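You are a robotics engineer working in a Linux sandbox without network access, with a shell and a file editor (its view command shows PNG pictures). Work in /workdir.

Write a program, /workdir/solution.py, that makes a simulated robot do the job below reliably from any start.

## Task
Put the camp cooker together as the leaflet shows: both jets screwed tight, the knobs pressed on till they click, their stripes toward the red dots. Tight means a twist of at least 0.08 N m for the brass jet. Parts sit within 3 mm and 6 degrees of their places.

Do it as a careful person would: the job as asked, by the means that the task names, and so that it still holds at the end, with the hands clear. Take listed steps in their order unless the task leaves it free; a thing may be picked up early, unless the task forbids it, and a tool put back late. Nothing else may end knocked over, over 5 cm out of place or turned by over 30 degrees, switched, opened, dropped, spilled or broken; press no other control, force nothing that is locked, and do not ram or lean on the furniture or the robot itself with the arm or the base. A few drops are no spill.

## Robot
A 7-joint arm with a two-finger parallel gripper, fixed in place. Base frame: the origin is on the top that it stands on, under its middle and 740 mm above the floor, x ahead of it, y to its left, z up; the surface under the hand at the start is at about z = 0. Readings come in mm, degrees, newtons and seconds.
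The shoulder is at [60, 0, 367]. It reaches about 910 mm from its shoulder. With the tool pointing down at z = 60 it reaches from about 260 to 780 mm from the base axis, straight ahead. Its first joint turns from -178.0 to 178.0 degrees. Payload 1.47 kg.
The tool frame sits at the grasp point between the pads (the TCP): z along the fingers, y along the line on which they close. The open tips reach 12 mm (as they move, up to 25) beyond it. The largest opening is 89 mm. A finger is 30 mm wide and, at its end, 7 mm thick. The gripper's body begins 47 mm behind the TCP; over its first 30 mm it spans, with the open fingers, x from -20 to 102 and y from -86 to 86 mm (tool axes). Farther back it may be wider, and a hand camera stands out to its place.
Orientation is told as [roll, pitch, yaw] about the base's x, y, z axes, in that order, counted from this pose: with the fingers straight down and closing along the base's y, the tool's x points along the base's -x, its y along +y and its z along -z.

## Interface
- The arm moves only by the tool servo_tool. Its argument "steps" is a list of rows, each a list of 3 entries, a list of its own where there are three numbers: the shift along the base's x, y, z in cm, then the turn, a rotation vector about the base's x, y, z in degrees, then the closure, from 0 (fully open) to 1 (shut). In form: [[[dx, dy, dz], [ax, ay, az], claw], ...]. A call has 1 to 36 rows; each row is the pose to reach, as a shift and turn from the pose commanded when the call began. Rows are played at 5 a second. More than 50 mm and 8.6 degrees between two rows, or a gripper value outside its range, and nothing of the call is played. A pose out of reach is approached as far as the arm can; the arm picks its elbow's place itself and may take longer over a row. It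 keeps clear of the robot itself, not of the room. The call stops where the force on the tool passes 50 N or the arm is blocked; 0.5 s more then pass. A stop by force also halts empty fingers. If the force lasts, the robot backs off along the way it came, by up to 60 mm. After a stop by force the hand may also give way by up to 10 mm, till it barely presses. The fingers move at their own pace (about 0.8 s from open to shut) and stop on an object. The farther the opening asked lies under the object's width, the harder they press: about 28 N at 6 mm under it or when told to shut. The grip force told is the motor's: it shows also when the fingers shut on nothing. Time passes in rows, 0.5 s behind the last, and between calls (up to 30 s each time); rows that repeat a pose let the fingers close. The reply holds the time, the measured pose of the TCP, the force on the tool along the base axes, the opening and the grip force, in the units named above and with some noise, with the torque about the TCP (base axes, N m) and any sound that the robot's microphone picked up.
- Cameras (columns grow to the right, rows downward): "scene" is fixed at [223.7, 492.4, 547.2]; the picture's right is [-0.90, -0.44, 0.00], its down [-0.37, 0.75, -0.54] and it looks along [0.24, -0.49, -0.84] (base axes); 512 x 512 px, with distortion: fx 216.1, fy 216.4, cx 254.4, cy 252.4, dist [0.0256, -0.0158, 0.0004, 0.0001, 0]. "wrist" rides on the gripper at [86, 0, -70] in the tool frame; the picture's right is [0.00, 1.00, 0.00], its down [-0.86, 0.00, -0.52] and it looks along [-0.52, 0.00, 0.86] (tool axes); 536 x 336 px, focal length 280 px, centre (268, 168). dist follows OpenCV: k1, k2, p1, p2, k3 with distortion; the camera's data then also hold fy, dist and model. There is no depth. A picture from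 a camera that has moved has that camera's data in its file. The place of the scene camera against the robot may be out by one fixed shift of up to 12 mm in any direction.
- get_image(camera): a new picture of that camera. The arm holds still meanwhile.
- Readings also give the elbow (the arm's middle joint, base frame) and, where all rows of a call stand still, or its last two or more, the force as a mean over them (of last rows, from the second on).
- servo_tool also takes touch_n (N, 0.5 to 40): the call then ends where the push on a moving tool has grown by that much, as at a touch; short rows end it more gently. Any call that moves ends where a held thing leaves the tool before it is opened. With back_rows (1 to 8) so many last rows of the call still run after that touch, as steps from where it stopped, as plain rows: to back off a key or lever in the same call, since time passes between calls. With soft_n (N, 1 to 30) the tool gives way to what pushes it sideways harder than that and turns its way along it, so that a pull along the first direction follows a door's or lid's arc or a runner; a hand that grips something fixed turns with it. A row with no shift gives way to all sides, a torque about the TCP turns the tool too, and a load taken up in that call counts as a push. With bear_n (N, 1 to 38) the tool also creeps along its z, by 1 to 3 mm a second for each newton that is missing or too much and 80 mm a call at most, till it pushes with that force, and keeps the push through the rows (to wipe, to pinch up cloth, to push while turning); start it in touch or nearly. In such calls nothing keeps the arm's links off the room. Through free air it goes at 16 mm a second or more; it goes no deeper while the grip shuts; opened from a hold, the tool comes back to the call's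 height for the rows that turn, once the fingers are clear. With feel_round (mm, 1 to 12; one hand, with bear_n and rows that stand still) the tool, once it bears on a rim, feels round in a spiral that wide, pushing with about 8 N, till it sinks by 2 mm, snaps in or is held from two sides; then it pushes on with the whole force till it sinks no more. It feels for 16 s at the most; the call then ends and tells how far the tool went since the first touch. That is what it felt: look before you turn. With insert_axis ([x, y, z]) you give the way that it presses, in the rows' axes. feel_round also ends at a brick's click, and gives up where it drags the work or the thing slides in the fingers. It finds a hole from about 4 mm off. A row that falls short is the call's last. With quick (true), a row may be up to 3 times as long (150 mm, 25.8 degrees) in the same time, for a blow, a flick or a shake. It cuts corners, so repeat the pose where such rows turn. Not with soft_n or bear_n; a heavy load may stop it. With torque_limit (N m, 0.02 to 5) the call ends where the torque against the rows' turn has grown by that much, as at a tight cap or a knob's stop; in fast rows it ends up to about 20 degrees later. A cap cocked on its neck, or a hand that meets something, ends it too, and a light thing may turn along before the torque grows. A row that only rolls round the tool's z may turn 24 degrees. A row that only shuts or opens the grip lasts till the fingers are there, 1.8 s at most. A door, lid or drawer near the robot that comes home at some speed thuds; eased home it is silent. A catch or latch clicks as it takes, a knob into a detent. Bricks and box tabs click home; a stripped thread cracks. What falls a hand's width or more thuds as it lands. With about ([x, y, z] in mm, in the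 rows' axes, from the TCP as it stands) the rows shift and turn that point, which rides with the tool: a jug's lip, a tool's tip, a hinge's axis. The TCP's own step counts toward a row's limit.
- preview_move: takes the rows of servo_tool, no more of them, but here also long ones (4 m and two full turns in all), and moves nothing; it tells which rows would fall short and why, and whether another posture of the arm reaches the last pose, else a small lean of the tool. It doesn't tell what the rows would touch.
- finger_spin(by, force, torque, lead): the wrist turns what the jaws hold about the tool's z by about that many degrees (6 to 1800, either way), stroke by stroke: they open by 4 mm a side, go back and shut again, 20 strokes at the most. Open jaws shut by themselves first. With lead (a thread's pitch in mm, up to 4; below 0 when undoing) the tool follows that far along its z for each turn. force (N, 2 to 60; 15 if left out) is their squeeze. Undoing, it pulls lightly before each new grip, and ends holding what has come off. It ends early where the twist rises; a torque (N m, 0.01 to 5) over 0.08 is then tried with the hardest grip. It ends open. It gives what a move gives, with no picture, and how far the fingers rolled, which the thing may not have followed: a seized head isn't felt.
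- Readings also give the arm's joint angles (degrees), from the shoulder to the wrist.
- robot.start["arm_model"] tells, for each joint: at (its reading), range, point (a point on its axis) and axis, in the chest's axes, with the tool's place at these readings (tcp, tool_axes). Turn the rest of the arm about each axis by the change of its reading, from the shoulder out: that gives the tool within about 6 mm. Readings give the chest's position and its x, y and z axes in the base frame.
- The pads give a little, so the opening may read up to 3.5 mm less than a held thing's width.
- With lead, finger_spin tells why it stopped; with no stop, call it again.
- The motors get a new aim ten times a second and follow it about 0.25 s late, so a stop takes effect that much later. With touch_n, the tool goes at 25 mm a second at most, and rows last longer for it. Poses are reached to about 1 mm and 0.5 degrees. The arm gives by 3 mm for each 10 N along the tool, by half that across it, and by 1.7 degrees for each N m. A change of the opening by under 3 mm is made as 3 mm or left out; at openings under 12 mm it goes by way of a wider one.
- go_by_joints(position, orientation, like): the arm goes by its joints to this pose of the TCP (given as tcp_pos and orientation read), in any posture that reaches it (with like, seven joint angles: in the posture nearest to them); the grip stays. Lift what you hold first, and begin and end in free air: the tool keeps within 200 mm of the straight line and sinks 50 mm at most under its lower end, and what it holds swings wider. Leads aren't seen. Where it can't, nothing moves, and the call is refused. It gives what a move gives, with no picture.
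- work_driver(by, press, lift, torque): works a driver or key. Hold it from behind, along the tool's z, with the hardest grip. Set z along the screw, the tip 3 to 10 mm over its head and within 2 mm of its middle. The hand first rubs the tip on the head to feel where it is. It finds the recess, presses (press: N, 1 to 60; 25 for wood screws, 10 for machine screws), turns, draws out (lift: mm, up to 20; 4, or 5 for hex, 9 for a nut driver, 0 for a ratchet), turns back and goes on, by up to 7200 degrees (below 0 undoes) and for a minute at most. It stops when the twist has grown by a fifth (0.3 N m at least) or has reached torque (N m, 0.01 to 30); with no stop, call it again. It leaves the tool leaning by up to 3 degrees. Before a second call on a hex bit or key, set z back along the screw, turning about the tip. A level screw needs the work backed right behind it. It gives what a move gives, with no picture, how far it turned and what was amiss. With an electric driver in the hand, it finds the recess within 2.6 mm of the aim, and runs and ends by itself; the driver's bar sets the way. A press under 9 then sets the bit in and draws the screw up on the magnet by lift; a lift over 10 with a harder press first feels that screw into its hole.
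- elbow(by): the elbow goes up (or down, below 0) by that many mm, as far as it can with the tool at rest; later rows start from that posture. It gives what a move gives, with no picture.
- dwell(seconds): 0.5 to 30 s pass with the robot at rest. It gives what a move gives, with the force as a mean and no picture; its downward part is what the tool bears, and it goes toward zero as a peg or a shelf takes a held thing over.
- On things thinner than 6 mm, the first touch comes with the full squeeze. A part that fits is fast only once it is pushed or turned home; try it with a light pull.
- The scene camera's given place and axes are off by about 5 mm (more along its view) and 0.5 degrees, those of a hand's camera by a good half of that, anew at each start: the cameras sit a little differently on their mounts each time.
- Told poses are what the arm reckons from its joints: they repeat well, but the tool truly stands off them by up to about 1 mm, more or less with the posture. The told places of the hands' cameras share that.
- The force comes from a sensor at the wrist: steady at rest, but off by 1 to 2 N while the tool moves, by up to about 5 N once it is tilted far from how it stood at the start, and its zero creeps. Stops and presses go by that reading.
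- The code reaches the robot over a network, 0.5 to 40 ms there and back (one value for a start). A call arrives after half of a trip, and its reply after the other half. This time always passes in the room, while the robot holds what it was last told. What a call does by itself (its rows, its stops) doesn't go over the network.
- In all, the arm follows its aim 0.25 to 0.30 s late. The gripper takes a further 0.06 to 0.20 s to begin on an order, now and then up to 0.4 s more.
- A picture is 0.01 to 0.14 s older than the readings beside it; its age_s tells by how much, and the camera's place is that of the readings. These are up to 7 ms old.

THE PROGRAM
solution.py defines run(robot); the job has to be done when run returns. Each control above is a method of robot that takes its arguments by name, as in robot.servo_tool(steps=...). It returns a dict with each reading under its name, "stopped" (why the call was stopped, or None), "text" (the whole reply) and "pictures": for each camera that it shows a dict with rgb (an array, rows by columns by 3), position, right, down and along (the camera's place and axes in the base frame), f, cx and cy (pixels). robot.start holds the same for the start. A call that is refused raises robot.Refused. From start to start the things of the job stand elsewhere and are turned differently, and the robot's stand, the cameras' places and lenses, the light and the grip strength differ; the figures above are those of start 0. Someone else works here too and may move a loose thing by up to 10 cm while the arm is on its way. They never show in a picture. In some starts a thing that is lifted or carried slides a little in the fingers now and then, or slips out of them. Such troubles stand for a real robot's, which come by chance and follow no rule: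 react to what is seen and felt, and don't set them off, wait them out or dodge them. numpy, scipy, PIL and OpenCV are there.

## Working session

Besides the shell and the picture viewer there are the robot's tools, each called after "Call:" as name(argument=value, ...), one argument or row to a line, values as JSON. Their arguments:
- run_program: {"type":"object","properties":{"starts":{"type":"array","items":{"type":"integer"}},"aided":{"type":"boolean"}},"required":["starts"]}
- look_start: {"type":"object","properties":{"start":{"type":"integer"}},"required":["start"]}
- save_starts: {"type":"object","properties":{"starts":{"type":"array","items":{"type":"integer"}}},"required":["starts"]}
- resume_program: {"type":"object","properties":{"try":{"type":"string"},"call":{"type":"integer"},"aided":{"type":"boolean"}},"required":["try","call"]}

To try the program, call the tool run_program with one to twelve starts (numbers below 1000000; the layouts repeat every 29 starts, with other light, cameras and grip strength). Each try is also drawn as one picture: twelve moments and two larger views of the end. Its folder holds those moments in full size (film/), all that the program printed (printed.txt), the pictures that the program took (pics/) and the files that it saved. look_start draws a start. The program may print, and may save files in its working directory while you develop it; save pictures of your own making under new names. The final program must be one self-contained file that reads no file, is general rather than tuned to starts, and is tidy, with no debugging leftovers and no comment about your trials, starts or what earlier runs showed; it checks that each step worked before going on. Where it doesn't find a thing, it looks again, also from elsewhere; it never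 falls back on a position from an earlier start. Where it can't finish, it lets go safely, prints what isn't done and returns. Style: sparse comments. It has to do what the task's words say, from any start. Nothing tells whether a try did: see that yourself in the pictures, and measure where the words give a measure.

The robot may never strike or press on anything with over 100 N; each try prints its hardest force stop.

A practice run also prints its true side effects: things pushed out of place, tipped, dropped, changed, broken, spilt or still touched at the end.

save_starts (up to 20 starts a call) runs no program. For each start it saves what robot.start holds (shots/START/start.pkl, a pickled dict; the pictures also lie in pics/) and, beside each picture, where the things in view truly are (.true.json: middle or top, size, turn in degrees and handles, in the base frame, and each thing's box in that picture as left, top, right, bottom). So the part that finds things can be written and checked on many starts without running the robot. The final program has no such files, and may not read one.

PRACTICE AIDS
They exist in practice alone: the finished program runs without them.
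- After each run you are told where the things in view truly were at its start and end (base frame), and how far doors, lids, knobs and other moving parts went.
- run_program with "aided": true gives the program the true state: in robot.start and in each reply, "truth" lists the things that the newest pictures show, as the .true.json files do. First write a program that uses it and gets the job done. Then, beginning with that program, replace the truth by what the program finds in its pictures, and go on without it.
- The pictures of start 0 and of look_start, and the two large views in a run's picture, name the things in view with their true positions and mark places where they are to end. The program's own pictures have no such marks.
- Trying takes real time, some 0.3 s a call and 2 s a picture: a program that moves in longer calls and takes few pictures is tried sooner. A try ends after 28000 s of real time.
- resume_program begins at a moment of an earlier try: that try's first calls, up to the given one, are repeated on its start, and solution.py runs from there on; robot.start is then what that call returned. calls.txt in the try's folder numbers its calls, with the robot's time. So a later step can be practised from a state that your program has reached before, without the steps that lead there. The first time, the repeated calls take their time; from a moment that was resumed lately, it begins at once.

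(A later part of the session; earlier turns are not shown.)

```bash
cd /workdir && cat src/h_job.py | head -700
```

```text
# ---------------------------------------------------------------- the job

STEPS = ([(kind, upright(x, y, z, yaw)) for kinds, y, z, yaw in (
    ((JET, JET), BURNER_Y, 69, 0), ((DISH, DISH), BURNER_Y, DECK, 0), (RINGS, BURNER_Y, 57.3, 0), (CAPS, BURNER_Y, 84.7, 0),
    ((SUPPORT, SUPPORT), BURNER_Y, DECK, 0), ((KNOB, KNOB), SPINDLE_Y, 57.5, 90)) for kind, x in zip(kinds, SIDES)]
    + [(SHIELD, upright(x, y, DECK, yaw)) for x, y, yaw in SLOTS])
TIGHT = 0.08
OFFSETS = np.array([(x, y, 0) for x in np.arange(-4, 4.1, 0.4) for y in np.arange(-5.2, 5.3, 0.4)])
# A load: its kind, its frame in the tool's, its width, and the pose in which it was taken.
Load = namedtuple('Load', 'kind held width source')


class Job:
    def __init__(self, robot):
        self.robot, self.arm = robot, Arm(robot)
        self.mount, self.front, self.case, self.leaflet = np.zeros(9), facing(0), None, None
        self.loose, self.table, self.rack, self.ruled_out = [], [], [], []
        self.todo, self.done = list(STEPS), []
        self.load, self.astray = None, None
        self.lost, self.fresh, self.hemmed_in = True, False, False

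    def look(self):
        view = View(self.robot.get_image(camera='wrist')['pictures']['wrist'], self.arm.tool, self.arm.width)
        view.correct(self.mount)
        return view

    def blocks(self, without=None):
        rows = [np.array(STAND_BLOCKS, float)] + [blocks_at(RACK_BLOCKS, frame) for frame in self.rack]
        rows += [blocks_at(part.kind.blocks, part.frame) for part in self.loose if part is not without]
        if self.case:
            rows += [blocks_at(CASE_BLOCKS, self.case)] + [blocks_at(kind.blocks, self.case * seat) for kind, seat in self.done]
        if self.leaflet:
            rows.append(blocks_at(LEAFLET_BLOCKS, self.leaflet))
        return np.vstack(rows)

    def missing(self):
        """The kinds of the parts whose places aren't known."""
        kinds = [kind for kind, _ in self.todo]
        known = [part.kind for part in (*self.loose, self.load) if part]
        return [kind for kind in kinds if kinds.count(kind) > known.count(kind)]

    def travel(self, goal):
        """A load goes slowly, low and over bare table, so that it comes to no harm if it slips."""
        arm, load, blocks = self.arm, self.load, self.blocks()
        centre, points, gait = np.zeros(3), hand_points(max(arm.width, 89 * (1 - arm.claw))), EMPTY
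        if load:
            centre, points = load.held.place(BODIES[load.kind].middle), np.vstack([points, load.held.place(load.kind.points)])
            gait = LADEN._replace(over=LADEN.over + load.kind.sag, berth=LADEN.berth + max(load.kind.half))
        elif self.astray is not None:
            blocks = np.vstack([blocks, (*self.astray[:2], 0, 0, 0, 110, ground(self.case, self.astray) + 85)])
        gait = gait._replace(floor=max([gait.floor] + [kind.height + 30 for kind in self.missing()]))
        arm.glide(route(arm.pose, eased(goal), centre, points, blocks, gait), gait.step)

    # ------------------------------------------------------------ looking round

    def look_round(self):
        """Pictures of the whole table from above: an outer arc and an inner one, which end short of the stand's post."""
        arm, views = self.arm, []
        side = 1 if polar(arm.tool.p)[1] < self.front.yaw else -1
        arm.follow(rise(arm.pose, 370))
        for radius, z, lean, span in ((470, 370, -28, 76), (390, 330, -5, -70)):
            for heading in self.front.yaw + side * np.linspace(-span, span, 5):
                arm.hop(Pose(from_polar(radius, np.clip(heading, -160, 98), z), heading, lean))
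                views.append(self.look())
        return views

    def look_from(self, pose):
        self.travel(raised(pose, max(clear_height(pose, hand_points(self.arm.width), self.blocks(), EMPTY) - pose.p[2], 0)))
        return self.look()

    def look_at(self, point):
        """Close pictures of a point from several sides."""
        bearing, side, views = polar(point)[1], -100 if twist(self.arm.pose) < -30 else 100, []
        for heading, lean, height in ((side, -10, 170), (0, -20, 190), (0, 10, 130), (-side, -10, 170)):
            R = axes(bearing + heading, lean)
            camera, sight = R @ [86, 0, -70], R @ [-0.39, 0, 0.93]
            views.append(self.look_from(Pose(point + sight * (height + camera[2]) / sight[2] - camera, bearing + heading, lean)))
        return views

    def look_at_case(self, case):
        """The pictures also tell how the camera sits on its mount."""
        views = self.look_at(case.p + DECK * UP)
        found = [(view, frame) for view in views for frame, merit in [find_case([view], [case])] if merit > 0.25]
        if len(found) < 3:
            raise Trouble('the cooker does not show clearly')
        views, frames = zip(*found)
        self.case, self.mount = calibrate(case_shape, frames, views)
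        return list(views)

    def find_cooker(self):
        """Returns the cooker's frame, and pictures of the table that are centred on the side where it stands."""
        for bearing in (self.front.yaw, 70, -90, 0):
            self.front = facing(bearing)
            views = self.look_round()
            peaks = TopView(views, self.front, (0, -550), (750, 550)).peaks(SOCKETS, 2)
            guesses = [peak * upright(0, 0, 0, yaw) * upright(0, -BURNER_Y) for _, peak in peaks for yaw in (0, 180)]
            case, merit = find_case(views, guesses + [self.case] * bool(self.case))
            if merit > 0.2:
                ahead = polar(case.p)[1] + np.clip(wrap(case.yaw + 90 - polar(case.p)[1], 180), -45, 45)
                if abs(ahead - bearing) > 20:
                    self.front = facing(ahead)
                    views = self.look_round()
                return case, views
        raise Trouble('the cooker was not found')

    def survey(self):
        """Finds the cooker, the leaflet and the parts that are still to be fitted."""
        self.arm.jaws(89)
        case, views = self.find_cooker()
        settled = self.mount.any() and close_to(case, self.case, 5, 1.5)
        self.case = self.case if settled else case
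        self.leaflet = self.find_leaflet(TopView(views, self.front, (150, -500), (850, 500)))
        if not settled:
            views += self.look_at_case(case)
            for view in views:
                view.correct(self.mount)
        top = TopView(views, self.front, (-150, -800), (850, 800))
        self.loose = find_parts(top, [kind for kind, _ in self.todo], self.open_table(top), self.ruled_out)
        self.table += [part.frame.p for part in self.loose] + [self.case.p]
        if self.leaflet:
            self.table += list(self.leaflet.place([(-200, 60, 0), (200, 60, 0)]))
        self.rack += [part.frame for part in self.loose if part.kind is SHIELD]
        self.lost, self.fresh = False, True
        if len(self.loose) == len(self.todo):
            self.astray = None

    def find_leaflet(self, top):
        x = top.cells[..., 0]
        peaks = top.peaks(LEAFLET, 1, (x > 400) & (x < 680) & self.open_table(top, leaflet=False))
        return peaks[0][1] if peaks else self.leaflet

    def open_table(self, top, leaflet=True):
        points = top.points
        taken = np.all(np.abs(self.case.local(points)[..., :2]) < [186, 110], axis=-1)
        taken |= (points[..., 0] < 130) & (np.abs(points[..., 1] - 42) < 167)
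        if leaflet and self.leaflet:
            x, y, _ = np.moveaxis(self.leaflet.local(points), -1, 0)
            taken |= (np.abs(x) < 212) & (y > 0)
        return ~taken

    def find_again(self, part, view):
        """Where the part is now; it may have been moved a little way."""
        kind = part.kind
        fits = [fit(kind.shape, part.frame * upright(0, aside), [view], (5, 5, 0, 0, 0, 6 * bool(kind.symmetry)), reaches)
                for aside in (0, -2, 2) for reaches in ((10, 7, 5, 3, 2, 1.5), (4, 3, 2, 1.5))]
        frame, share = max(fits, key=lambda found: found[1])
        unmoved = close_to(part.frame, frame, 4.5 if kind is SHIELD else 3, 2.5)
        if share > (0.42 if unmoved else 0.6) and (kind is not KNOB or stripe_light(frame, [view]) > 0.4):
            return frame
        if kind is SHIELD:
            if share > 0.3 and self.fresh:
                return frame
            raise Lost('the shields are not where they were')
        top = TopView([view], upright(*part.frame.p[:2]), (-190, -190), (190, 190))
        others = [other.frame.p for other in self.loose if other is not part]
        found = [new.frame for new in find_parts(top, [kind] * 4, self.open_table(top), self.ruled_out)
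                 if all(np.linalg.norm((new.frame.p - p)[:2]) > 15 for p in others)]
        if not found:
            self.ruled_out.append(part)
            raise Lost(f'the {kind.name} is not where it was')
        return min(found, key=lambda frame: np.linalg.norm(frame.p - part.frame.p))

    def spot(self, views, point, reach):
        (kind, seat), known = self.todo[0], self.loose + [Part(kind, self.case * seat) for kind, seat in self.done]
        return find_stray(kind, views, point, reach, self.front, self.case, known, self.case * seat)

    def seek(self, kind, point):
        """Looks closely round a point, and again where the part seems to lie; returns (merit, frame, views)."""
        for reach in (210, 40):
            views = self.look_at(point * [1, 1, 0] + (ground(self.case, point) + 10) * UP)
            merit, frame = self.spot(views, point, reach)
            point, before = frame.place(BODIES[kind].middle) if frame else point, point
            if np.linalg.norm((point - before)[:2]) < 45:
                break
        return merit, frame, views

    def search(self, kind):
        """Finds a part that has fallen or gone missing, however it lies; one that stands ready is noted as loose."""
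        self.arm.jaws(89)
        merit, frame, views = (0, None, []) if self.astray is None else self.seek(kind, self.astray)
        if merit < 1.25:
            _, guess = self.spot(self.look_round(), self.front.place([300, 0, 0]), 800)
            if guess:
                merit, frame, views = max((merit, frame, views), self.seek(kind, guess.p), key=lambda found: found[0])
        if merit < 0.8:
            raise Trouble(f'no {kind.name} was found')
        racked = kind is SHIELD and any(np.linalg.norm(frame.p - slot.p) < 45 for slot in self.rack)
        self.astray, rest = frame.place(BODIES[kind].middle), RACK_FLOOR * racked
        if frame.tilt < 9 and abs(frame.p[2] - rest) < 3.5:
            self.loose.append(Part(kind, measure(kind, upright(*frame.p[:2], rest, frame.yaw), views)[0]))
            self.astray = None
        return frame

    # ------------------------------------------------------------ taking a part

    def choose(self, kind, seat):
        parts = [part for part in self.loose if part.kind is kind]
        plans = [plan_seating(part, seat, self.blocks(part)) for part in parts]
        if kind is SHIELD and all(plan.hold is None for plan in plans):
            plans = [plan_move(part, seat, self.blocks(part), kind.spare_holds, kind.leans) for part in parts]
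        elif kind is not SHIELD and min(plan.cost for plan in plans) > 2 * DETOUR:
            plans += [plan_detour(part, seat, self.blocks(part), self.table) for part in parts]
        return min(plans, key=lambda plan: plan.cost)

    def approach(self, kind, seat):
        """Stands over a part of the kind, and returns a plan that fits where the part is seen now."""
        for _ in range(4):
            plan = self.choose(kind, seat)
            if plan.hold is None:
                return plan
            self.arm.claw = 1 - (plan.hold.width + kind.slack) / 89
            pose = grasp_pose(plan.hold, plan.part.frame, plan.take, plan.lean)
            self.travel(side_look(plan.part.frame) if kind is SHIELD else raised(pose, 65))
            part = Part(kind, self.find_again(plan.part, self.look()))
            self.loose = [part if other is plan.part else other for other in self.loose]
            if close_to(plan.part.frame, part.frame, 8, 10):
                return plan._replace(part=part)
        raise Trouble(f'the {kind.name} is seen in a different place each time')

    def take(self, plan):
        kind, pose = plan.part.kind, grasp_pose(plan.hold, plan.part.frame, plan.take, plan.lean)
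        if kind is SHIELD:
            self.travel(raised(pose, 70))
        self.arm.line(raised(pose, kind.height - plan.hold.tips + 8))
        self.grip(plan)

    def shut(self, kind, frame, width, tolerance=2.5):
        """Shuts the fingers on a part at the frame."""
        arm = self.arm
        arm.jaws(80 * (width > 80))
        arm.play([arm.pose])
        if abs(arm.width - width) > tolerance:
            raise Trouble(f'the {kind.name} was not gripped')
        self.load = Load(kind, arm.tool.inverse() * frame, arm.width, arm.pose)

    def grip(self, plan):
        """Goes down over the part, grips it, sees how it sits in the fingers and lifts it."""
        arm, (kind, before) = self.arm, plan.part
        pose = grasp_pose(plan.hold, before, plan.take, plan.lean)
        self.loose, self.astray, self.fresh = [part for part in self.loose if part is not plan.part], before.p, False
        if arm.touch(pose, 3):
            raise Lost(f'something is in the way of the {kind.name}')
        self.shut(kind, before, plan.hold.width)
        view = self.look()
        after, share = fit(kind.shape, before, [view], (1, 1, 0, 0, 0, 2 * bool(kind.symmetry)), (6, 4, 3, 2, 1.5))
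        first, second, meant = view.tool.local(before.p), view.tool.local(after.p), tool_at(pose).inverse() * before
        x, _, z = first if share < 0.6 else second if abs(second[0] - first[0]) > 1.5 else (first + second) / 2
        self.load = self.load._replace(held=arm.tool.inverse() * view.tool * Frame(np.array([x, meant.p[1], z]), meant.R))
        away = max(0, 8 - gap(np.array(STAND_BLOCKS, float), before.place(kind.points)))
        arm.line(raised(shifted(pose, away * unit(polar(pose.p)[1])), 26 if kind is SHIELD else 5), 8)

    def let_go(self):
        """Opens a little and draws back upward; returns the frame at which the part was left."""
        arm, load = self.arm, self.load
        frame, self.load = arm.tool * load.held, None
        self.astray = frame.place(BODIES[load.kind].middle)
        arm.jaws(load.width + load.kind.slack)
        top = frame.place(load.kind.points)[:, 2].max()
        arm.play(straight(arm.pose, raised(arm.pose, max(top + 6 - lowest(arm.pose, hand_points(arm.width)), 0)), 10))
        return frame

    def set_down(self, pose):
        self.travel(raised(pose, 40))
        self.arm.touch(raised(pose, -4), 3)
        return self.let_go()

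    # ------------------------------------------------------------ fitting a part

    def pose_at(self, seat, heading, lean):
        """The tool's pose, near the given heading and lean, that stands the held part at the seat."""
< truncated lines 273-333 >
...      height = kind.entry + 7
        for _ in range(16):
            aim = shifted(pose, R @ OFFSETS[likely.argmax()])
            arm.line(raised(aim, height))
            caught = self.sink(aim)
            if caught < min(kind.entry / 2, 5 + kind.sag):
                return
            reached = (arm.tool.p - pose.p) @ R
            likely *= 1 - 0.9 * np.exp(-0.5 * (((OFFSETS - reached) / [0.8, 1.5 if kind is SHIELD else 0.8, np.inf]) ** 2).sum(1))
            height = max(caught, kind.entry) + 3
            arm.follow([raised(arm.pose, height - caught)])
        raise Trouble(f'the {kind.name} does not go into its seat')

    def thread(self, pose):
        """Feels the held part onto its stud or spindle."""
        arm, kind = self.arm, self.load.kind
        for offset in ((0, 0), (3, 0), (-3, 0), (0, 3), (0, -3)):
            arm.line(shifted(pose, turn('z', pose.heading) @ [*offset, kind.entry + 4]), 8)
            found = arm.feel()
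            if not self.holding():
                raise Trouble(f'the {kind.name} slipped out of the fingers')
            aside, height = np.linalg.norm((arm.tool.p - pose.p)[:2]), arm.tool.p[2] - pose.p[2]
            if found and aside < 5.5 and -4 < height < 5.5 or arm.touch(raised(arm.pose, kind.entry + 4 - height), 1.5, 8):
                return
        raise Trouble(f'the {kind.name} does not go onto its seat')

    def screw(self, place):
        """Grips the jet by its top, so that the fingertips stay off the burner as it goes down."""
        arm, self.load, self.astray = self.arm, None, place.p

        def open_at(tips):
            arm.jaws(25)
            arm.line(Pose(np.array([*arm.pose.p[:2], place.p[2] + tips + finger_reach(16)]), arm.pose.heading, 0.0))

        for tips in (9, 7.5, 6.5, 6.5, 6.5):
            open_at(tips)
            reply = arm.read(self.robot.finger_spin(by=720, lead=1.0, torque=0.12))
            arm.aim, arm.claw = arm.tool, 1 - arm.width / 89
            if 'twist' in (reply['stopped'] or ''):
                open_at(5.5)
                if self.tighten() > 1.25 * TIGHT:
                    self.note_done()
                    arm.jaws(34)
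                    return arm.follow(rise(arm.pose, arm.pose.p[2] + 40))
        raise Trouble('the jet does not get tight')

    def tighten(self):
        """Turns the jet on in small steps, and returns the greatest twist that it bore at rest."""
        arm, borne = self.arm, 0.0
        arm.line(arm.pose._replace(heading=arm.pose.heading + max(0.0, -60 - twist(arm.pose))))
        pose, calm = arm.pose, arm.torque
        arm.jaws(0)
        for angle in np.arange(1.5, 100, 1.5):
            stopped = arm.play([pose._replace(heading=pose.heading - angle)] * 2)
            borne = max(borne, arm.torque - calm)
            if stopped or borne > 1.8 * TIGHT:
                break
        return borne

    def press(self):
        """Presses the knob on; if no click was heard, a light pull tells whether it is fast."""
        arm, pose = self.arm, self.arm.pose
        for depth in range(1, 20):
            if 'snap' in arm.heard or arm.force[2] > 41 or arm.play([raised(pose, -depth)]):
                break
        arm.line(pose, 4)
        if 'snap' not in arm.heard and not arm.touch(raised(pose, 8), 1, 6):
            raise Trouble('the knob does not click')

    def note_done(self):
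        self.done.append(self.todo.pop(0))
        self.astray = None

    def seat(self, plan, seat):
        arm, kind = self.arm, plan.part.kind
        heading = plan.seat.yaw + plan.leave + plan.hold.heading
        self.travel(raised(self.pose_at(self.case * seat, heading, plan.lean), kind.entry + kind.sag + 20))
        view = self.look()
        self.check_load(view)
        self.check_case(view)
        arm.heard, place = '', self.case * seat
        if kind is SHIELD:
            self.gauge(self.pose_at(place, heading, plan.lean))
        (self.thread if kind in (JET, KNOB) else self.lower)(self.pose_at(place, heading, plan.lean))
        if kind is JET:
            return self.screw(place)
        if kind is KNOB:
            self.press()
        self.let_go()
        self.note_done()
        arm.follow(rise(arm.pose, arm.pose.p[2] + 35))
        if kind is not KNOB and not self.looks_seated(kind, place):
            self.todo.insert(0, self.done.pop())
            self.astray = place.p
            raise Trouble(f'the {kind.name} does not seem to sit in its place')

    def looks_seated(self, kind, place):
        if kind is SHIELD:
            outward = place.R[:, 1] * np.sign((place.p - self.case.p) @ place.R[:, 1])
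            return face_tint(place, self.look_from(shifted(self.arm.pose, 65 * outward))) > 0.1
        frame, share = fit(kind.shape, place, [self.look()], (3, 3, 0, 0, 0, 4 * bool(kind.symmetry)), (8, 5, 3, 2, 1.5))
        return share > 0.4 and close_to(place, frame, 2.7, 5)

    def steady(self, seat):
        """Where a shield has tipped to one side of its slot, a finger eases its bead back."""
        arm, place, opening = self.arm, self.case * seat, 28
        plan = plan_move(Part(SHIELD, place), place, self.blocks(), [Hold(0, 0, 75, 0, opening - SHIELD.slack, 0)], SHIELD.leans)
        if plan.hold is None:
            return
        over = raised(grasp_pose(plan.hold, place, plan.take, plan.lean), 50)
        arm.claw = 1 - opening / 89
        self.travel(over)
        view, beyond, side = self.look(), 1.4, 0
        self.check_case(view)
        place = self.case * seat
        low = grasp_pose(plan.hold, place, plan.take, plan.lean)
        for _ in range(6):
            aside = bead_offset(place, view)
            if aside is None or abs(aside) < 4:
                return
            beyond, side = beyond + 0.8 * side * np.sign(aside), np.sign(aside)
            arm.line(raised(low, 15))
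            if not arm.touch(low, 4):
                arm.line(shifted(low, -side * (opening / 2 - 3 + beyond) * place.R[:, 1]), 1)
                arm.line(low, 3)
            arm.line(over)
            view = self.look()

    # ------------------------------------------------------------ setting a fallen part right

    def load_points(self):
        return np.vstack([hand_points(self.arm.width), self.load.held.place(BODIES[self.load.kind].corners)])

    def leave_on_table(self, lean, turned):
        pose = plan_rest(self.arm.tool.p, lean, turned, self.load_points(), self.blocks(), self.table)
        if pose is None:
            raise Trouble('there is no free spot on the table')
        self.travel(raised(pose, 45)._replace(lean=max(lean, -10)))
        arm, over = self.arm, self.arm.pose
        if lean < -30:
            arm.hop(over)
        arm.line(raised(pose, 20))
        arm.touch(raised(pose, -4))
        self.let_go()
        arm.line(raised(over, 30))

    def stand_up(self, part):
        arm, regrip = self.arm, plan_regrip(part, self.blocks())
        if regrip.pose is None or self.hemmed_in:
            self.hemmed_in = False
            return self.drag(part)
        arm.claw = 1 - (regrip.width + 14) / 89
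        self.travel(raised(regrip.pose, BODIES[part.kind].size / 2 + 15))
        if arm.touch(regrip.pose, 2) and arm.tool.p[2] > regrip.pose.p[2] + 2.5:
            self.hemmed_in = True
            raise Trouble(f'something is in the way of the fallen {part.kind.name}')
        self.shut(*part, regrip.width, 5)
        if arm.touch(raised(arm.pose, 12), 3, 10):
            self.let_go()
            raise Trouble(f'the fallen {part.kind.name} is caught')
        self.leave_on_table(regrip.lean, regrip.twist)

    def drag(self, part):
        """Draws a part away from what it lies against or too close to."""
        arm, (pose, way) = self.arm, plan_drag(part, self.blocks())
        arm.claw = 1.0
        self.travel(raised(pose, 30))
        arm.touch(raised(pose, -8), 1.5, 3)
        arm.wipe(shifted(arm.pose, way))
        arm.follow(rise(arm.pose, arm.pose.p[2] + 70))
        self.astray = part.frame.place(BODIES[part.kind].middle) + way

    def move_clear(self, part):
        self.loose, self.astray = [other for other in self.loose if other is not part], part.frame.p
        self.arm.jaws(89)
        merit, frame, _ = self.seek(part.kind, part.frame.p)
        if merit < 0.8:
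            self.ruled_out.append(part)
            raise Lost(f'the {part.kind.name} is not where it was')
        self.drag(Part(part.kind, frame))

    def take_by_edges(self, frame, pose, side):
        """The fingers open only just wide enough, so one first sweeps the bead along while the other rides over the plate."""
        arm, to_bead = self.arm, side * unit(pose.heading + 90)
        low = shifted(pose, 2.8 * UP + 4 * to_bead)._replace(roll=-2.0 * side)
        self.travel(raised(low, 15))
        arm.touch(low, 1.5, 3)
        arm.line(shifted(low, -7 * to_bead), 2)
        arm.line(shifted(pose, 4 * UP - 0.5 * to_bead), 2)
        arm.touch(raised(arm.pose, -8), 1, 3)
        arm.line(raised(arm.pose, 0.8))
        self.shut(SHIELD, frame, 85)
        arm.line(raised(arm.pose, 12), 3)

    def lean_on_wall(self):
        """Leans the shield that is held by its edges against the cooker, with its bead hooked over the slot's rim."""
        arm, pose, out = self.arm, wall_pose(self.case), self.case.R[:, 0]
        uphill = -6 * tool_at(pose).R[:, 1]
        self.travel(shifted(pose, 25 * UP + 20 * out))
        arm.line(shifted(pose, uphill + 8 * out), 5)
        arm.touch(shifted(pose, uphill - 8 * out), 1, 2)
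        arm.touch(shifted(arm.pose, out - uphill), 1, 3)
        self.load, self.astray = None, self.case.place([WALL + 15, WALL_Y, 0])
        arm.jaws(89)
        arm.line(shifted(arm.pose, 30 * out + 2 * UP), 3)
        arm.line(Pose(arm.pose.p + 110 * UP, pose.heading, 0.0))

    def take_leaning(self, frame, seat):
        """Pushes the shield upright by its bead, stands it clear of the wall and takes a deep grip; returns the plan."""
        arm, out = self.arm, self.case.R[:, 0]
        bead, foot = (upright(*frame.place(z * UP)[:2], 0, frame.yaw) for z in (82, 0))
        plan = plan_seating(Part(SHIELD, shifted(foot, 25 * out)), seat, self.blocks())
        if plan.hold is None:
            raise Trouble('there is no room to grip the leaning shield')

        def pose(place, tips):
            return grasp_pose(plan.hold._replace(tips=tips), place, plan.take, plan.lean)

        arm.claw = 1 - 22 / 89
        self.travel(pose(bead, 100))
        arm.touch(pose(bead, SLOT_TOP + 2), 1.5, 3)
        arm.line(pose(shifted(foot, 7 * out), SLOT_TOP + 3), 3)
        arm.line(pose(foot, SLOT_TOP + 3), 3)
        arm.jaws(14)
        arm.touch(pose(foot, 63), 1.5, 3)
        self.shut(SHIELD, foot, 6)
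        arm.line(pose(foot, 67), 3)
        arm.line(pose(plan.part.frame, 67), 5)
        arm.touch(pose(plan.part.frame, 59), 1, 2)
        self.load = None
        arm.jaws(15)
        self.grip(plan)
        return plan

    def rescue_shield(self, frame, seat):
        """Does the next thing that a fallen shield needs to get clear, lean against the cooker, and be seated from there."""
        foot, top = self.case.local(frame.place([0 * UP, 82 * UP]))
        if frame.tilt < 30 and top[0] < WALL < foot[0] - 16 and max(abs(foot[1] - WALL_Y), abs(top[1] - WALL_Y)) < 25:
            return self.seat(self.take_leaning(frame, self.case * seat), seat)
        cost, pose, side = plan_edge_grip(frame, self.blocks())
        if abs(frame.tilt - 89) > 6 or cost == np.inf:
            return self.drag(Part(SHIELD, frame))
        self.take_by_edges(frame, pose, side)
        if side < 0:
            return self.leave_on_table(0.0, 100 * np.sign(twist(pose) or 1))
        self.lean_on_wall()

    def rescue(self, kind, seat):
        frame, place = self.search(kind), self.case * seat
        off = place.inverse() * frame
        if self.astray is None:
            return
        aside = np.linalg.norm(off.place(BODIES[kind].middle)[:2])
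        in_place = aside < (7.5 if kind is SHIELD else 3.5) and off.tilt < 8 and abs(wrap(off.yaw, kind.symmetry or 1)) < 6
        if in_place and kind is JET and off.p[2] < 5.5:
            self.arm.claw = 1 - 25 / 89
            self.travel(Pose(place.p + 50 * UP, polar(place.p)[1], 0.0))
            self.screw(place)
        elif in_place and kind not in (JET, KNOB) and off.p[2] < 3:
            self.note_done()
        elif kind is SHIELD:
            self.rescue_shield(frame, seat)
        else:
            self.stand_up(Part(kind, frame))

    # ------------------------------------------------------------ the order of work

    def advance(self):
        """Does the next thing that the next part needs."""
        kind, seat = self.todo[0]
        if self.lost:
            return self.survey()
        if self.astray is not None or all(part.kind is not kind for part in self.loose):
            return self.rescue(kind, seat)
        place = self.case * seat
        plan = self.approach(kind, place)
        if plan.hold is None:
            return self.move_clear(plan.part)
        self.take(plan)
        if plan.seat is place:
            return self.seat(plan, seat)
        frame = self.set_down(self.pose_at(plan.seat, plan.seat.yaw + plan.leave + plan.hold.heading, plan.lean))
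        self.loose, self.astray = self.loose + [Part(kind, upright(*frame.p[:2], 0, frame.yaw))], None

    def free_hand(self):
        """After a trouble: puts down what is held, or notes where it fell, and rises."""
        arm = self.arm
        arm.untangle()
        if self.holding() and self.load.kind is SHIELD and np.linalg.norm(arm.tool.p - self.load.source.p) > 30:
            self.leave_on_table(0.0, 0.0)
        elif self.holding():
            arm.play(rise(arm.pose, arm.pose.p[2] + 10))
            self.set_down(self.load.source)
        elif self.load:
            self.astray, self.load = arm.tool.place(self.load.held.p), None
        elif arm.claw == 1:
            arm.jaws(arm.width + 12)
        arm.play(rise(arm.pose, arm.pose.p[2] + 50 * (arm.pose.p[2] < 200)))


def run(robot):
    job, trouble, attempts = Job(robot), None, 0
    while job.todo and attempts < 14:
        left = len(job.todo)
        try:
            if trouble:
                print('Trying again:', trouble)
                job.free_hand()
            trouble = None
            job.advance()
        except (Trouble, robot.Refused) as error:
            trouble = error
            job.lost |= isinstance(error, Lost)
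        attempts = 0 if len(job.todo) < left else attempts + 1
    try:
        job.free_hand()
        for seat in [seat for kind, seat in job.done if kind is SHIELD]:
            job.steady(seat)
    except (Trouble, robot.Refused):
        job.arm.jaws(job.arm.width + 15)
    job.arm.play(rise(job.arm.pose, 300))
    if job.todo:
        print('Not done:', ', '.join(kind.name for kind, _ in job.todo), f'({trouble})' if trouble else '')
```

```bash
cd /workdir && sed -n 270,336p src/h_job.py; cat src/a_arm.py
```

```text
    def pose_at(self, seat, heading, lean):
        """The tool's pose, near the given heading and lean, that stands the held part at the seat."""
        kind, held = self.load.kind, self.load.held
        R = axes(heading, lean) @ held.R
        lean -= np.degrees(np.arcsin(R[:, 2] @ unit(heading)))
        if kind.symmetry:
            heading -= wrap(Frame(seat.p, R).yaw - seat.yaw, kind.symmetry)
        return Pose(seat.p - axes(heading, lean) @ held.p, heading, lean)

    def holding(self):
        return self.load is not None and self.arm.width > max(self.load.width - 2.5, 0.8)

    def check_load(self, view):
        """The part may have slid down or swung aside in the fingers."""
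        load, tool = self.load, self.arm.tool
        if not self.holding():
            raise Trouble(f'the {load.kind.name} slipped out of the fingers')
        pads = upright(*tool.place([0, 0, 15]), self.arm.pose.heading)
        fits = [fit(load.kind.shape, raised(tool * load.held, -down), [view], (0, 1, 4, 0, 0, 0), (8, 6, 4, 3, 2, 1.5), pads)
                for down in ((0,) if load.kind is SHIELD else (0, 5, 10))]
        frame, share = max(fits, key=lambda found: found[1] + 0.2 * (found is fits[0]))
        _, aside, slide = (frame.p - tool.place(load.held.p)) @ pads.R
        self.note_slide(pads.R @ [0, aside * (share > 0.5), slide * (slide < -1)])

    def note_slide(self, way):
        self.load = self.load._replace(held=shifted(self.load.held, way @ self.arm.tool.R))

    def gauge(self, pose):
        """Feels how low a shield hangs, by setting it down across the walls of its slot."""
        arm, across = self.arm, raised(pose, SHIELD.entry)._replace(heading=pose.heading + 7)
        arm.line(raised(across, SHIELD.sag + 10))
        if not arm.touch(raised(across, -14), 1.5, 3):
            raise Trouble('the wind shield meets nothing at its slot')
        self.note_slide((across.p - arm.tool.p) * UP)
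        arm.line(raised(arm.pose, 6))

    def check_case(self, view):
        start = upright(*self.case.p[:2], 0, self.case.yaw)
        case, share = fit(case_shape, start, [view], (3, 3, 0.5, 0.05, 0.05, 0.5), (8, 5, 3, 2, 1.5))
        if share < 0.28:
            found, merit = find_case([view])
            case = found if merit > 0.15 else start
        self.case = case

    def sink(self, aim):
        """Goes down till the held part rests, giving way to a sloping mouth; returns the tool's height over the aim."""
        arm, calm = self.arm, self.arm.force
        for _ in range(5):
            if not arm.touch(raised(aim, -6), 1.0, 3.0):
                raise Trouble(f'the {self.load.kind.name} meets nothing at its seat')
            height, push = arm.tool.p[2] - aim.p[2], (arm.force - calm) * [1, 1, 0]
            if not 2 < height < self.load.kind.entry - 1.2 or np.linalg.norm(push) < 0.7:
                break
            aim = aim._replace(p=arm.tool.p - height * UP + 0.8 * push / np.linalg.norm(push))
            arm.follow([raised(aim, height)] * 2)
        return height

    def lower(self, pose):
        """Lowers the held part into its seat; where it catches, tries the likeliest offset not yet tried."""
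        arm, kind = self.arm, self.load.kind
        R = turn('z', pose.heading)
        likely = np.exp(-0.5 * ((OFFSETS / [1.5, 2.5 if kind is SHIELD else 1.2, 1]) ** 2).sum(1))
        height = kind.entry + 7
        for _ in range(16):
            aim = shifted(pose, R @ OFFSETS[likely.argmax()])
            arm.line(raised(aim, height))
"""Assemble the camp cooker with the hand's camera and the wrist's force sensor.

Lengths are in mm and angles in degrees. A tool pose is a point, a heading (the side
that the hand's camera stands out to), a lean about the closing line, toward the camera,
and a roll to the side.
"""
from collections import namedtuple
from contextlib import suppress

import cv2
import numpy as np
from scipy.ndimage import gaussian_filter1d
from scipy.optimize import least_squares
from scipy.sparse import diags
from scipy.sparse.csgraph import dijkstra
from scipy.spatial.transform import Rotation

UP = np.array([0.0, 0.0, 1.0])
SHOULDER = np.array([60.0, 0.0, 367.0])
POST = np.array([-110.0, 160.0, 0.0])
Pose = namedtuple('Pose', 'p heading lean roll', defaults=[0.0])


class Trouble(Exception):
    """A step did not work."""


class Lost(Trouble):
    """Things are not where they were seen."""


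class Frame(namedtuple('Frame', 'p R')):
    """A place and its axes."""

    def place(self, points):
        return np.asarray(points, float) @ self.R.T + self.p

    def local(self, points):
        return (np.asarray(points, float) - self.p) @ self.R

    def __mul__(self, other):
        return Frame(self.place(other.p), self.R @ other.R)

    def inverse(self):
        return Frame(-self.p @ self.R, self.R.T)

    @property
    def yaw(self):
        return np.degrees(np.arctan2(self.R[1, 0], self.R[0, 0]))

    @property
    def tilt(self):
        return np.degrees(np.arccos(min(self.R[2, 2], 1.0)))


def upright(x, y, z=0.0, yaw=0.0):
    return Frame(np.array([x, y, z], float), turn('z', yaw))


def close_to(a, b, shift, swing):
    change = a.inverse() * b
    return np.linalg.norm(change.p) < shift and abs(change.yaw) < swing


def wrap(angle, period=360.0):
    return (angle + period / 2) % period - period / 2


def turn(axis, angle):
    return Rotation.from_euler(axis, angle, degrees=True).as_matrix()


def unit(angle):
    return np.array([np.cos(np.radians(angle)), np.sin(np.radians(angle)), 0.0])


def axes(heading, lean, roll=0.0):
    return turn('ZYX', [heading, lean, roll]) @ np.diag([1.0, -1.0, -1.0])


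def polar(p):
    x, y = p[0] - SHOULDER[0], p[1]
    return np.hypot(x, y), np.degrees(np.arctan2(y, x))


def from_polar(radius, bearing, z):
    return SHOULDER * [1, 1, 0] + radius * unit(bearing) + z * UP


def twist(pose):
    """The roll of the last joint that a pose needs, roughly."""
    return wrap(pose.heading - polar(pose.p)[1])


def facing(bearing):
    """The base's frame, turned about the first joint."""
    return upright(SHOULDER[0], 0, 0, bearing) * upright(-SHOULDER[0], 0)


def dodge(pose):
    """How far the elbow has to swing aside for the arm to reach round the stand's post."""
    return max(polar(pose.p)[1] - 88, 0.0)


def raised(pose, dz):
    return shifted(pose, dz * UP)


def shifted(pose, way):
    return pose._replace(p=pose.p + way)


def wrist_point(pose):
    """Where the sixth joint stands when the elbow is upright."""
    z = tool_at(pose).R[:, 2]
    top = pose.p - 247 * z
    out = unit(polar(top)[1])
    out = out - z * (out @ z)
    return top - 76 * out / np.linalg.norm(out)


def strain(pose):
    """By how much a pose is too near or too far, bends the wrist back, or brings the arm too close to the stand's post."""
    wrist, z = wrist_point(pose), tool_at(pose).R[:, 2]
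    (radius, bearing), span = polar(wrist), np.linalg.norm(wrist - SHOULDER)
    rise = np.arctan2(wrist[2] - SHOULDER[2], radius) + np.arccos(np.clip((span ** 2 - 34700) / (595 * span), -1, 1))
    elbow = from_polar(298 * np.cos(rise), bearing, SHOULDER[2] + 298 * np.sin(rise))
    tool_pitch, forearm_pitch = (np.degrees(np.arctan2(way @ unit(bearing), -way[2])) for way in (z, wrist - elbow))
    to_post = min(np.linalg.norm((p - POST)[:2]) for p in (facing(-dodge(pose)).place(elbow), wrist))
    return max(0.0, 146 - radius, span - 625, (125 - to_post) / 2, 5 * (tool_pitch - forearm_pitch - 66))


def eased(pose):
    """The pose, shifted outward or inward till the arm takes it without strain."""
    step = unit(polar(pose.p)[1]) * (3 if polar(wrist_point(pose))[0] < 380 else -3)
    for _ in range(100):
        if strain(pose) == 0:
            break
        pose = shifted(pose, step)
    return pose


def tool_at(pose):
    return Frame(pose.p, axes(*pose[1:]))


def pose_of(tool):
    return Pose(tool.p.copy(), *Rotation.from_matrix(tool.R @ np.diag([1, -1, -1])).as_euler('ZYX', degrees=True))


def straight(a, b, step):
    swing = wrap(np.subtract(b[1:], a[1:]))
    n = int(max(np.linalg.norm(b.p - a.p) / step, np.abs(swing).sum() / 8)) + 1
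    return [Pose(a.p + (b.p - a.p) * t, *(a[1:] + swing * t)) for t in np.arange(1, n + 1) / n]


class Arm:
    """Plays absolute poses, keeping track of the pose that is commanded."""

    def __init__(self, robot):
        self.robot = robot
        self.claw, self.heard, self.cramped = 0.0, '', False
        self.read(robot.start)
        self.aim = self.tool

    def read(self, reply):
        self.tool = Frame(np.array(reply['tcp_pos'], float), turn('xyz', reply['orientation']) @ np.diag([-1.0, 1.0, -1.0]))
        self.width, self.joints = reply['width'], np.array(reply['joint angles'], float)
        self.force, self.torque = np.array(reply['wrist_force'], float), reply['wrist_torque'][2]
        self.heard += str(reply.get('heard', ''))
        return reply

    @property
    def pose(self):
        return pose_of(self.aim)

    def through(self, poses, step):
        return [row for a, b in zip([self.pose] + poses, poses) for row in straight(a, b, step)]

    def play(self, poses, **options):
        """Returns why the arm stopped, or None."""
        tools = [tool_at(pose) for pose in self.through(poses, 48)]
        for first in range(0, len(tools), 36):
            rows = [[((tool.p - self.aim.p) / 10).tolist(), Rotation.from_matrix(tool.R @ self.aim.R.T).as_rotvec(degrees=True).tolist(),
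                     self.claw] for tool in tools[first:first + 36]]
            reply = self.read(self.robot.servo_tool(steps=rows, **options))
            self.aim = tools[first + len(rows) - 1]
            if reply['stopped'] or 'out of reach' in reply['text']:
                self.aim, self.cramped = self.tool, not reply['stopped']
                return reply['stopped'] or 'out of reach'
        return None

    def follow(self, poses):
        stopped = self.play(poses)
        if stopped:
            raise Trouble(stopped)

    def line(self, goal, step=20.0):
        self.follow(straight(self.pose, goal, step) + [goal])

    def touch(self, goal, step=2.0, force=4.0):
        """Moves toward the goal, and tells whether something was in the way."""
        return self.play(straight(self.pose, goal, step), touch_n=force) is not None

    def wipe(self, goal):
        """Moves to the goal while bearing down lightly."""
        self.play(straight(self.pose, goal, 3), bear_n=6)
        self.aim = self.tool

    def feel(self):
        """Bears down lightly and feels round for a hole; tells whether it found one."""
        rows = [[[0, 0, 0], [0, 0, 0], self.claw]] * 2
        reply = self.read(self.robot.servo_tool(steps=rows, bear_n=9, feel_round=4, insert_axis=[0, 0, -1]))
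        self.aim = self.tool
        return 'sank' in (reply['stopped'] or '')

    def hop(self, pose, like=None):
        """Goes by the joints, so that the elbow ends as upright as the post allows."""
        orientation = Rotation.from_matrix(tool_at(pose).R @ np.diag([-1, 1, -1])).as_euler('xyz', degrees=True)
        aside = dodge(pose)
        like = like or [polar(pose.p)[1] - aside, -20, aside, 140, -aside, 50, aside - twist(pose)]
        reply = self.read(self.robot.go_by_joints(position=pose.p.tolist(), orientation=orientation.tolist(), like=like))
        self.aim = self.tool if reply['stopped'] else tool_at(pose)
        if reply['stopped']:
            raise Trouble(reply['stopped'])
        self.follow([pose])

    def set_elbow(self, aside):
        first, second, third, *rest = self.joints.tolist()
        if abs(third - aside) > 14:
            with suppress(self.robot.Refused):
                self.hop(self.pose, [first + third - aside, second, aside, *rest])

    def glide(self, way, step):
        """Follows a way round the robot; the elbow sags sideways in swings and turns, and is set right again."""
        rows = self.through(way, step)
        while rows:
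            start = self.pose
            swung = [abs(polar(row.p)[1] - polar(start.p)[1]) > 35 or abs(dodge(row) - dodge(start)) > 15
                     or abs(twist(row) - twist(start)) > polar(row.p)[0] / 4 for row in rows]
            count = swung.index(True) + 1 if any(swung) else len(rows)
            self.follow(rows[:count])
            self.set_elbow(max(dodge(row) for row in rows[count - 1:]))
            rows = rows[count:]

    def untangle(self):
        """Brings the arm back to its usual posture if it has left it; drawing the hand outward frees the elbow from the post."""
        for _ in range(5 * bool(self.cramped or abs(self.joints[2]) > 35 or abs(self.joints[4]) > 85 or self.pose.lean < -35)):
            blocked = self.play(rise(self.pose, 200))
            (radius, bearing), self.cramped = polar(self.tool.p), False
            if not blocked:
                with suppress(self.robot.Refused):
                    return self.hop(eased(Pose(from_polar(max(radius, 340), bearing, 240), bearing, 0.0)))
            self.touch(shifted(self.pose, 35 * np.sign(450 - radius) * unit(bearing) + 10 * UP), 8)

    def jaws(self, opening):
        self.claw = float(np.clip(1 - opening / 89.0, 0, 1))
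        self.play([self.pose])
```

```bash
cd /workdir && ls runs/084_start26 | head; cat runs/084_start26/printed.txt | tail -40; sed -n 425,520p runs/084_start26/calls.txt | cut -c1-220
```

```text
calls.txt
film
film.png
pics
printed.txt
solution.py
Trying again: the large burner cap was not gripped
Trying again: stopped in row 4: the held thing left the tool; the commanded pose is now the measured one
Trying again: the wind shield does not go into its seat
Trying again: stopped in row 4: the held thing left the tool; the commanded pose is now the measured one
Trying again: stopped in row 6: the held thing left the tool; the commanded pose is now the measured one
Trying again: the wind shield was not gripped
Not done: wind shield, wind shield, wind shield, wind shield 
425 908.2 s servo_tool
426 909.7 s servo_tool
427 911.3 s servo_tool
428 912.2 s servo_tool
429 913.4 s servo_tool
430 916.4 s servo_tool
431 917.6 s go_by_joints
432 918.3 s servo_tool
433 921.2 s servo_tool
434 922.2 s go_by_joints
435 923.0 s servo_tool
436 923.0 s get_image
437 927.7 s servo_tool
438 928.7 s go_by_joints
439 929.4 s servo_tool
440 930.3 s servo_tool
441 934.9 s servo_tool
442 936.0 s servo_tool
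443 936.8 s servo_tool
444 936.8 s get_image
445 938.3 s servo_tool
446 945.2 s servo_tool
447 945.2 s get_image
448 946.1 s servo_tool
449 949.9 s servo_tool
450 950.8 s servo_tool
451 951.8 s servo_tool
452 954.5 s servo_tool
453 955.3 s servo_tool
454 956.2 s servo_tool
455 957.8 s servo_tool
456 958.5 s servo_tool
457 959.5 s servo_tool
458 960.9 s servo_tool
459 961.6 s servo_tool
460 962.6 s servo_tool
461 963.6 s servo_tool
462 964.4 s servo_tool
463 965.3 s servo_tool
464 966.6 s servo_tool
465 967.5 s servo_tool
466 968.4 s servo_tool
467 971.7 s servo_tool
468 972.5 s servo_tool
469 973.4 s servo_tool
470 975.7 s servo_tool
471 976.5 s servo_tool
472 977.4 s servo_tool
473 979.1 s servo_tool
474 979.9 s servo_tool
475 980.8 s servo_tool
476 982.5 s servo_tool
477 983.3 s servo_tool
478 984.2 s servo_tool
479 985.5 s servo_tool
480 986.2 s servo_tool
481 987.1 s servo_tool
482 989.7 s servo_tool
483 990.5 s servo_tool
484 991.4 s servo_tool
485 992.7 s servo_tool
486 993.4 s servo_tool
487 994.4 s servo_tool
488 997.5 s servo_tool
489 998.5 s servo_tool
490 999.5 s servo_tool
491 1000.2 s servo_tool
492 1001.2 s servo_tool
493 1003.0 s servo_tool
494 1003.7 s servo_tool
495 1004.7 s servo_tool
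496 1006.9 s servo_tool
497 1007.9 s servo_tool
498 1009.0 s servo_tool
499 1009.7 s servo_tool
500 1010.7 s servo_tool
501 1012.7 s servo_tool
502 1013.6 s servo_tool
503 1014.9 s servo_tool
504 1015.9 s servo_tool
505 1017.0 s servo_tool
506 1017.7 s servo_tool
507 1022.7 s servo_tool
508 1023.9 s servo_tool
509 1025.4 s servo_tool
510 1026.3 s servo_tool
511 1027.6 s servo_tool
512 1028.8 s servo_tool
513 1030.1 s servo_tool
514 1031.7 s servo_tool
515 1035.7 s servo_tool
516 1036.8 s go_by_joints
517 1037.5 s servo_tool
518 1038.9 s servo_tool
519 1040.0 s go_by_joints
520 1040.7 s servo_tool
```

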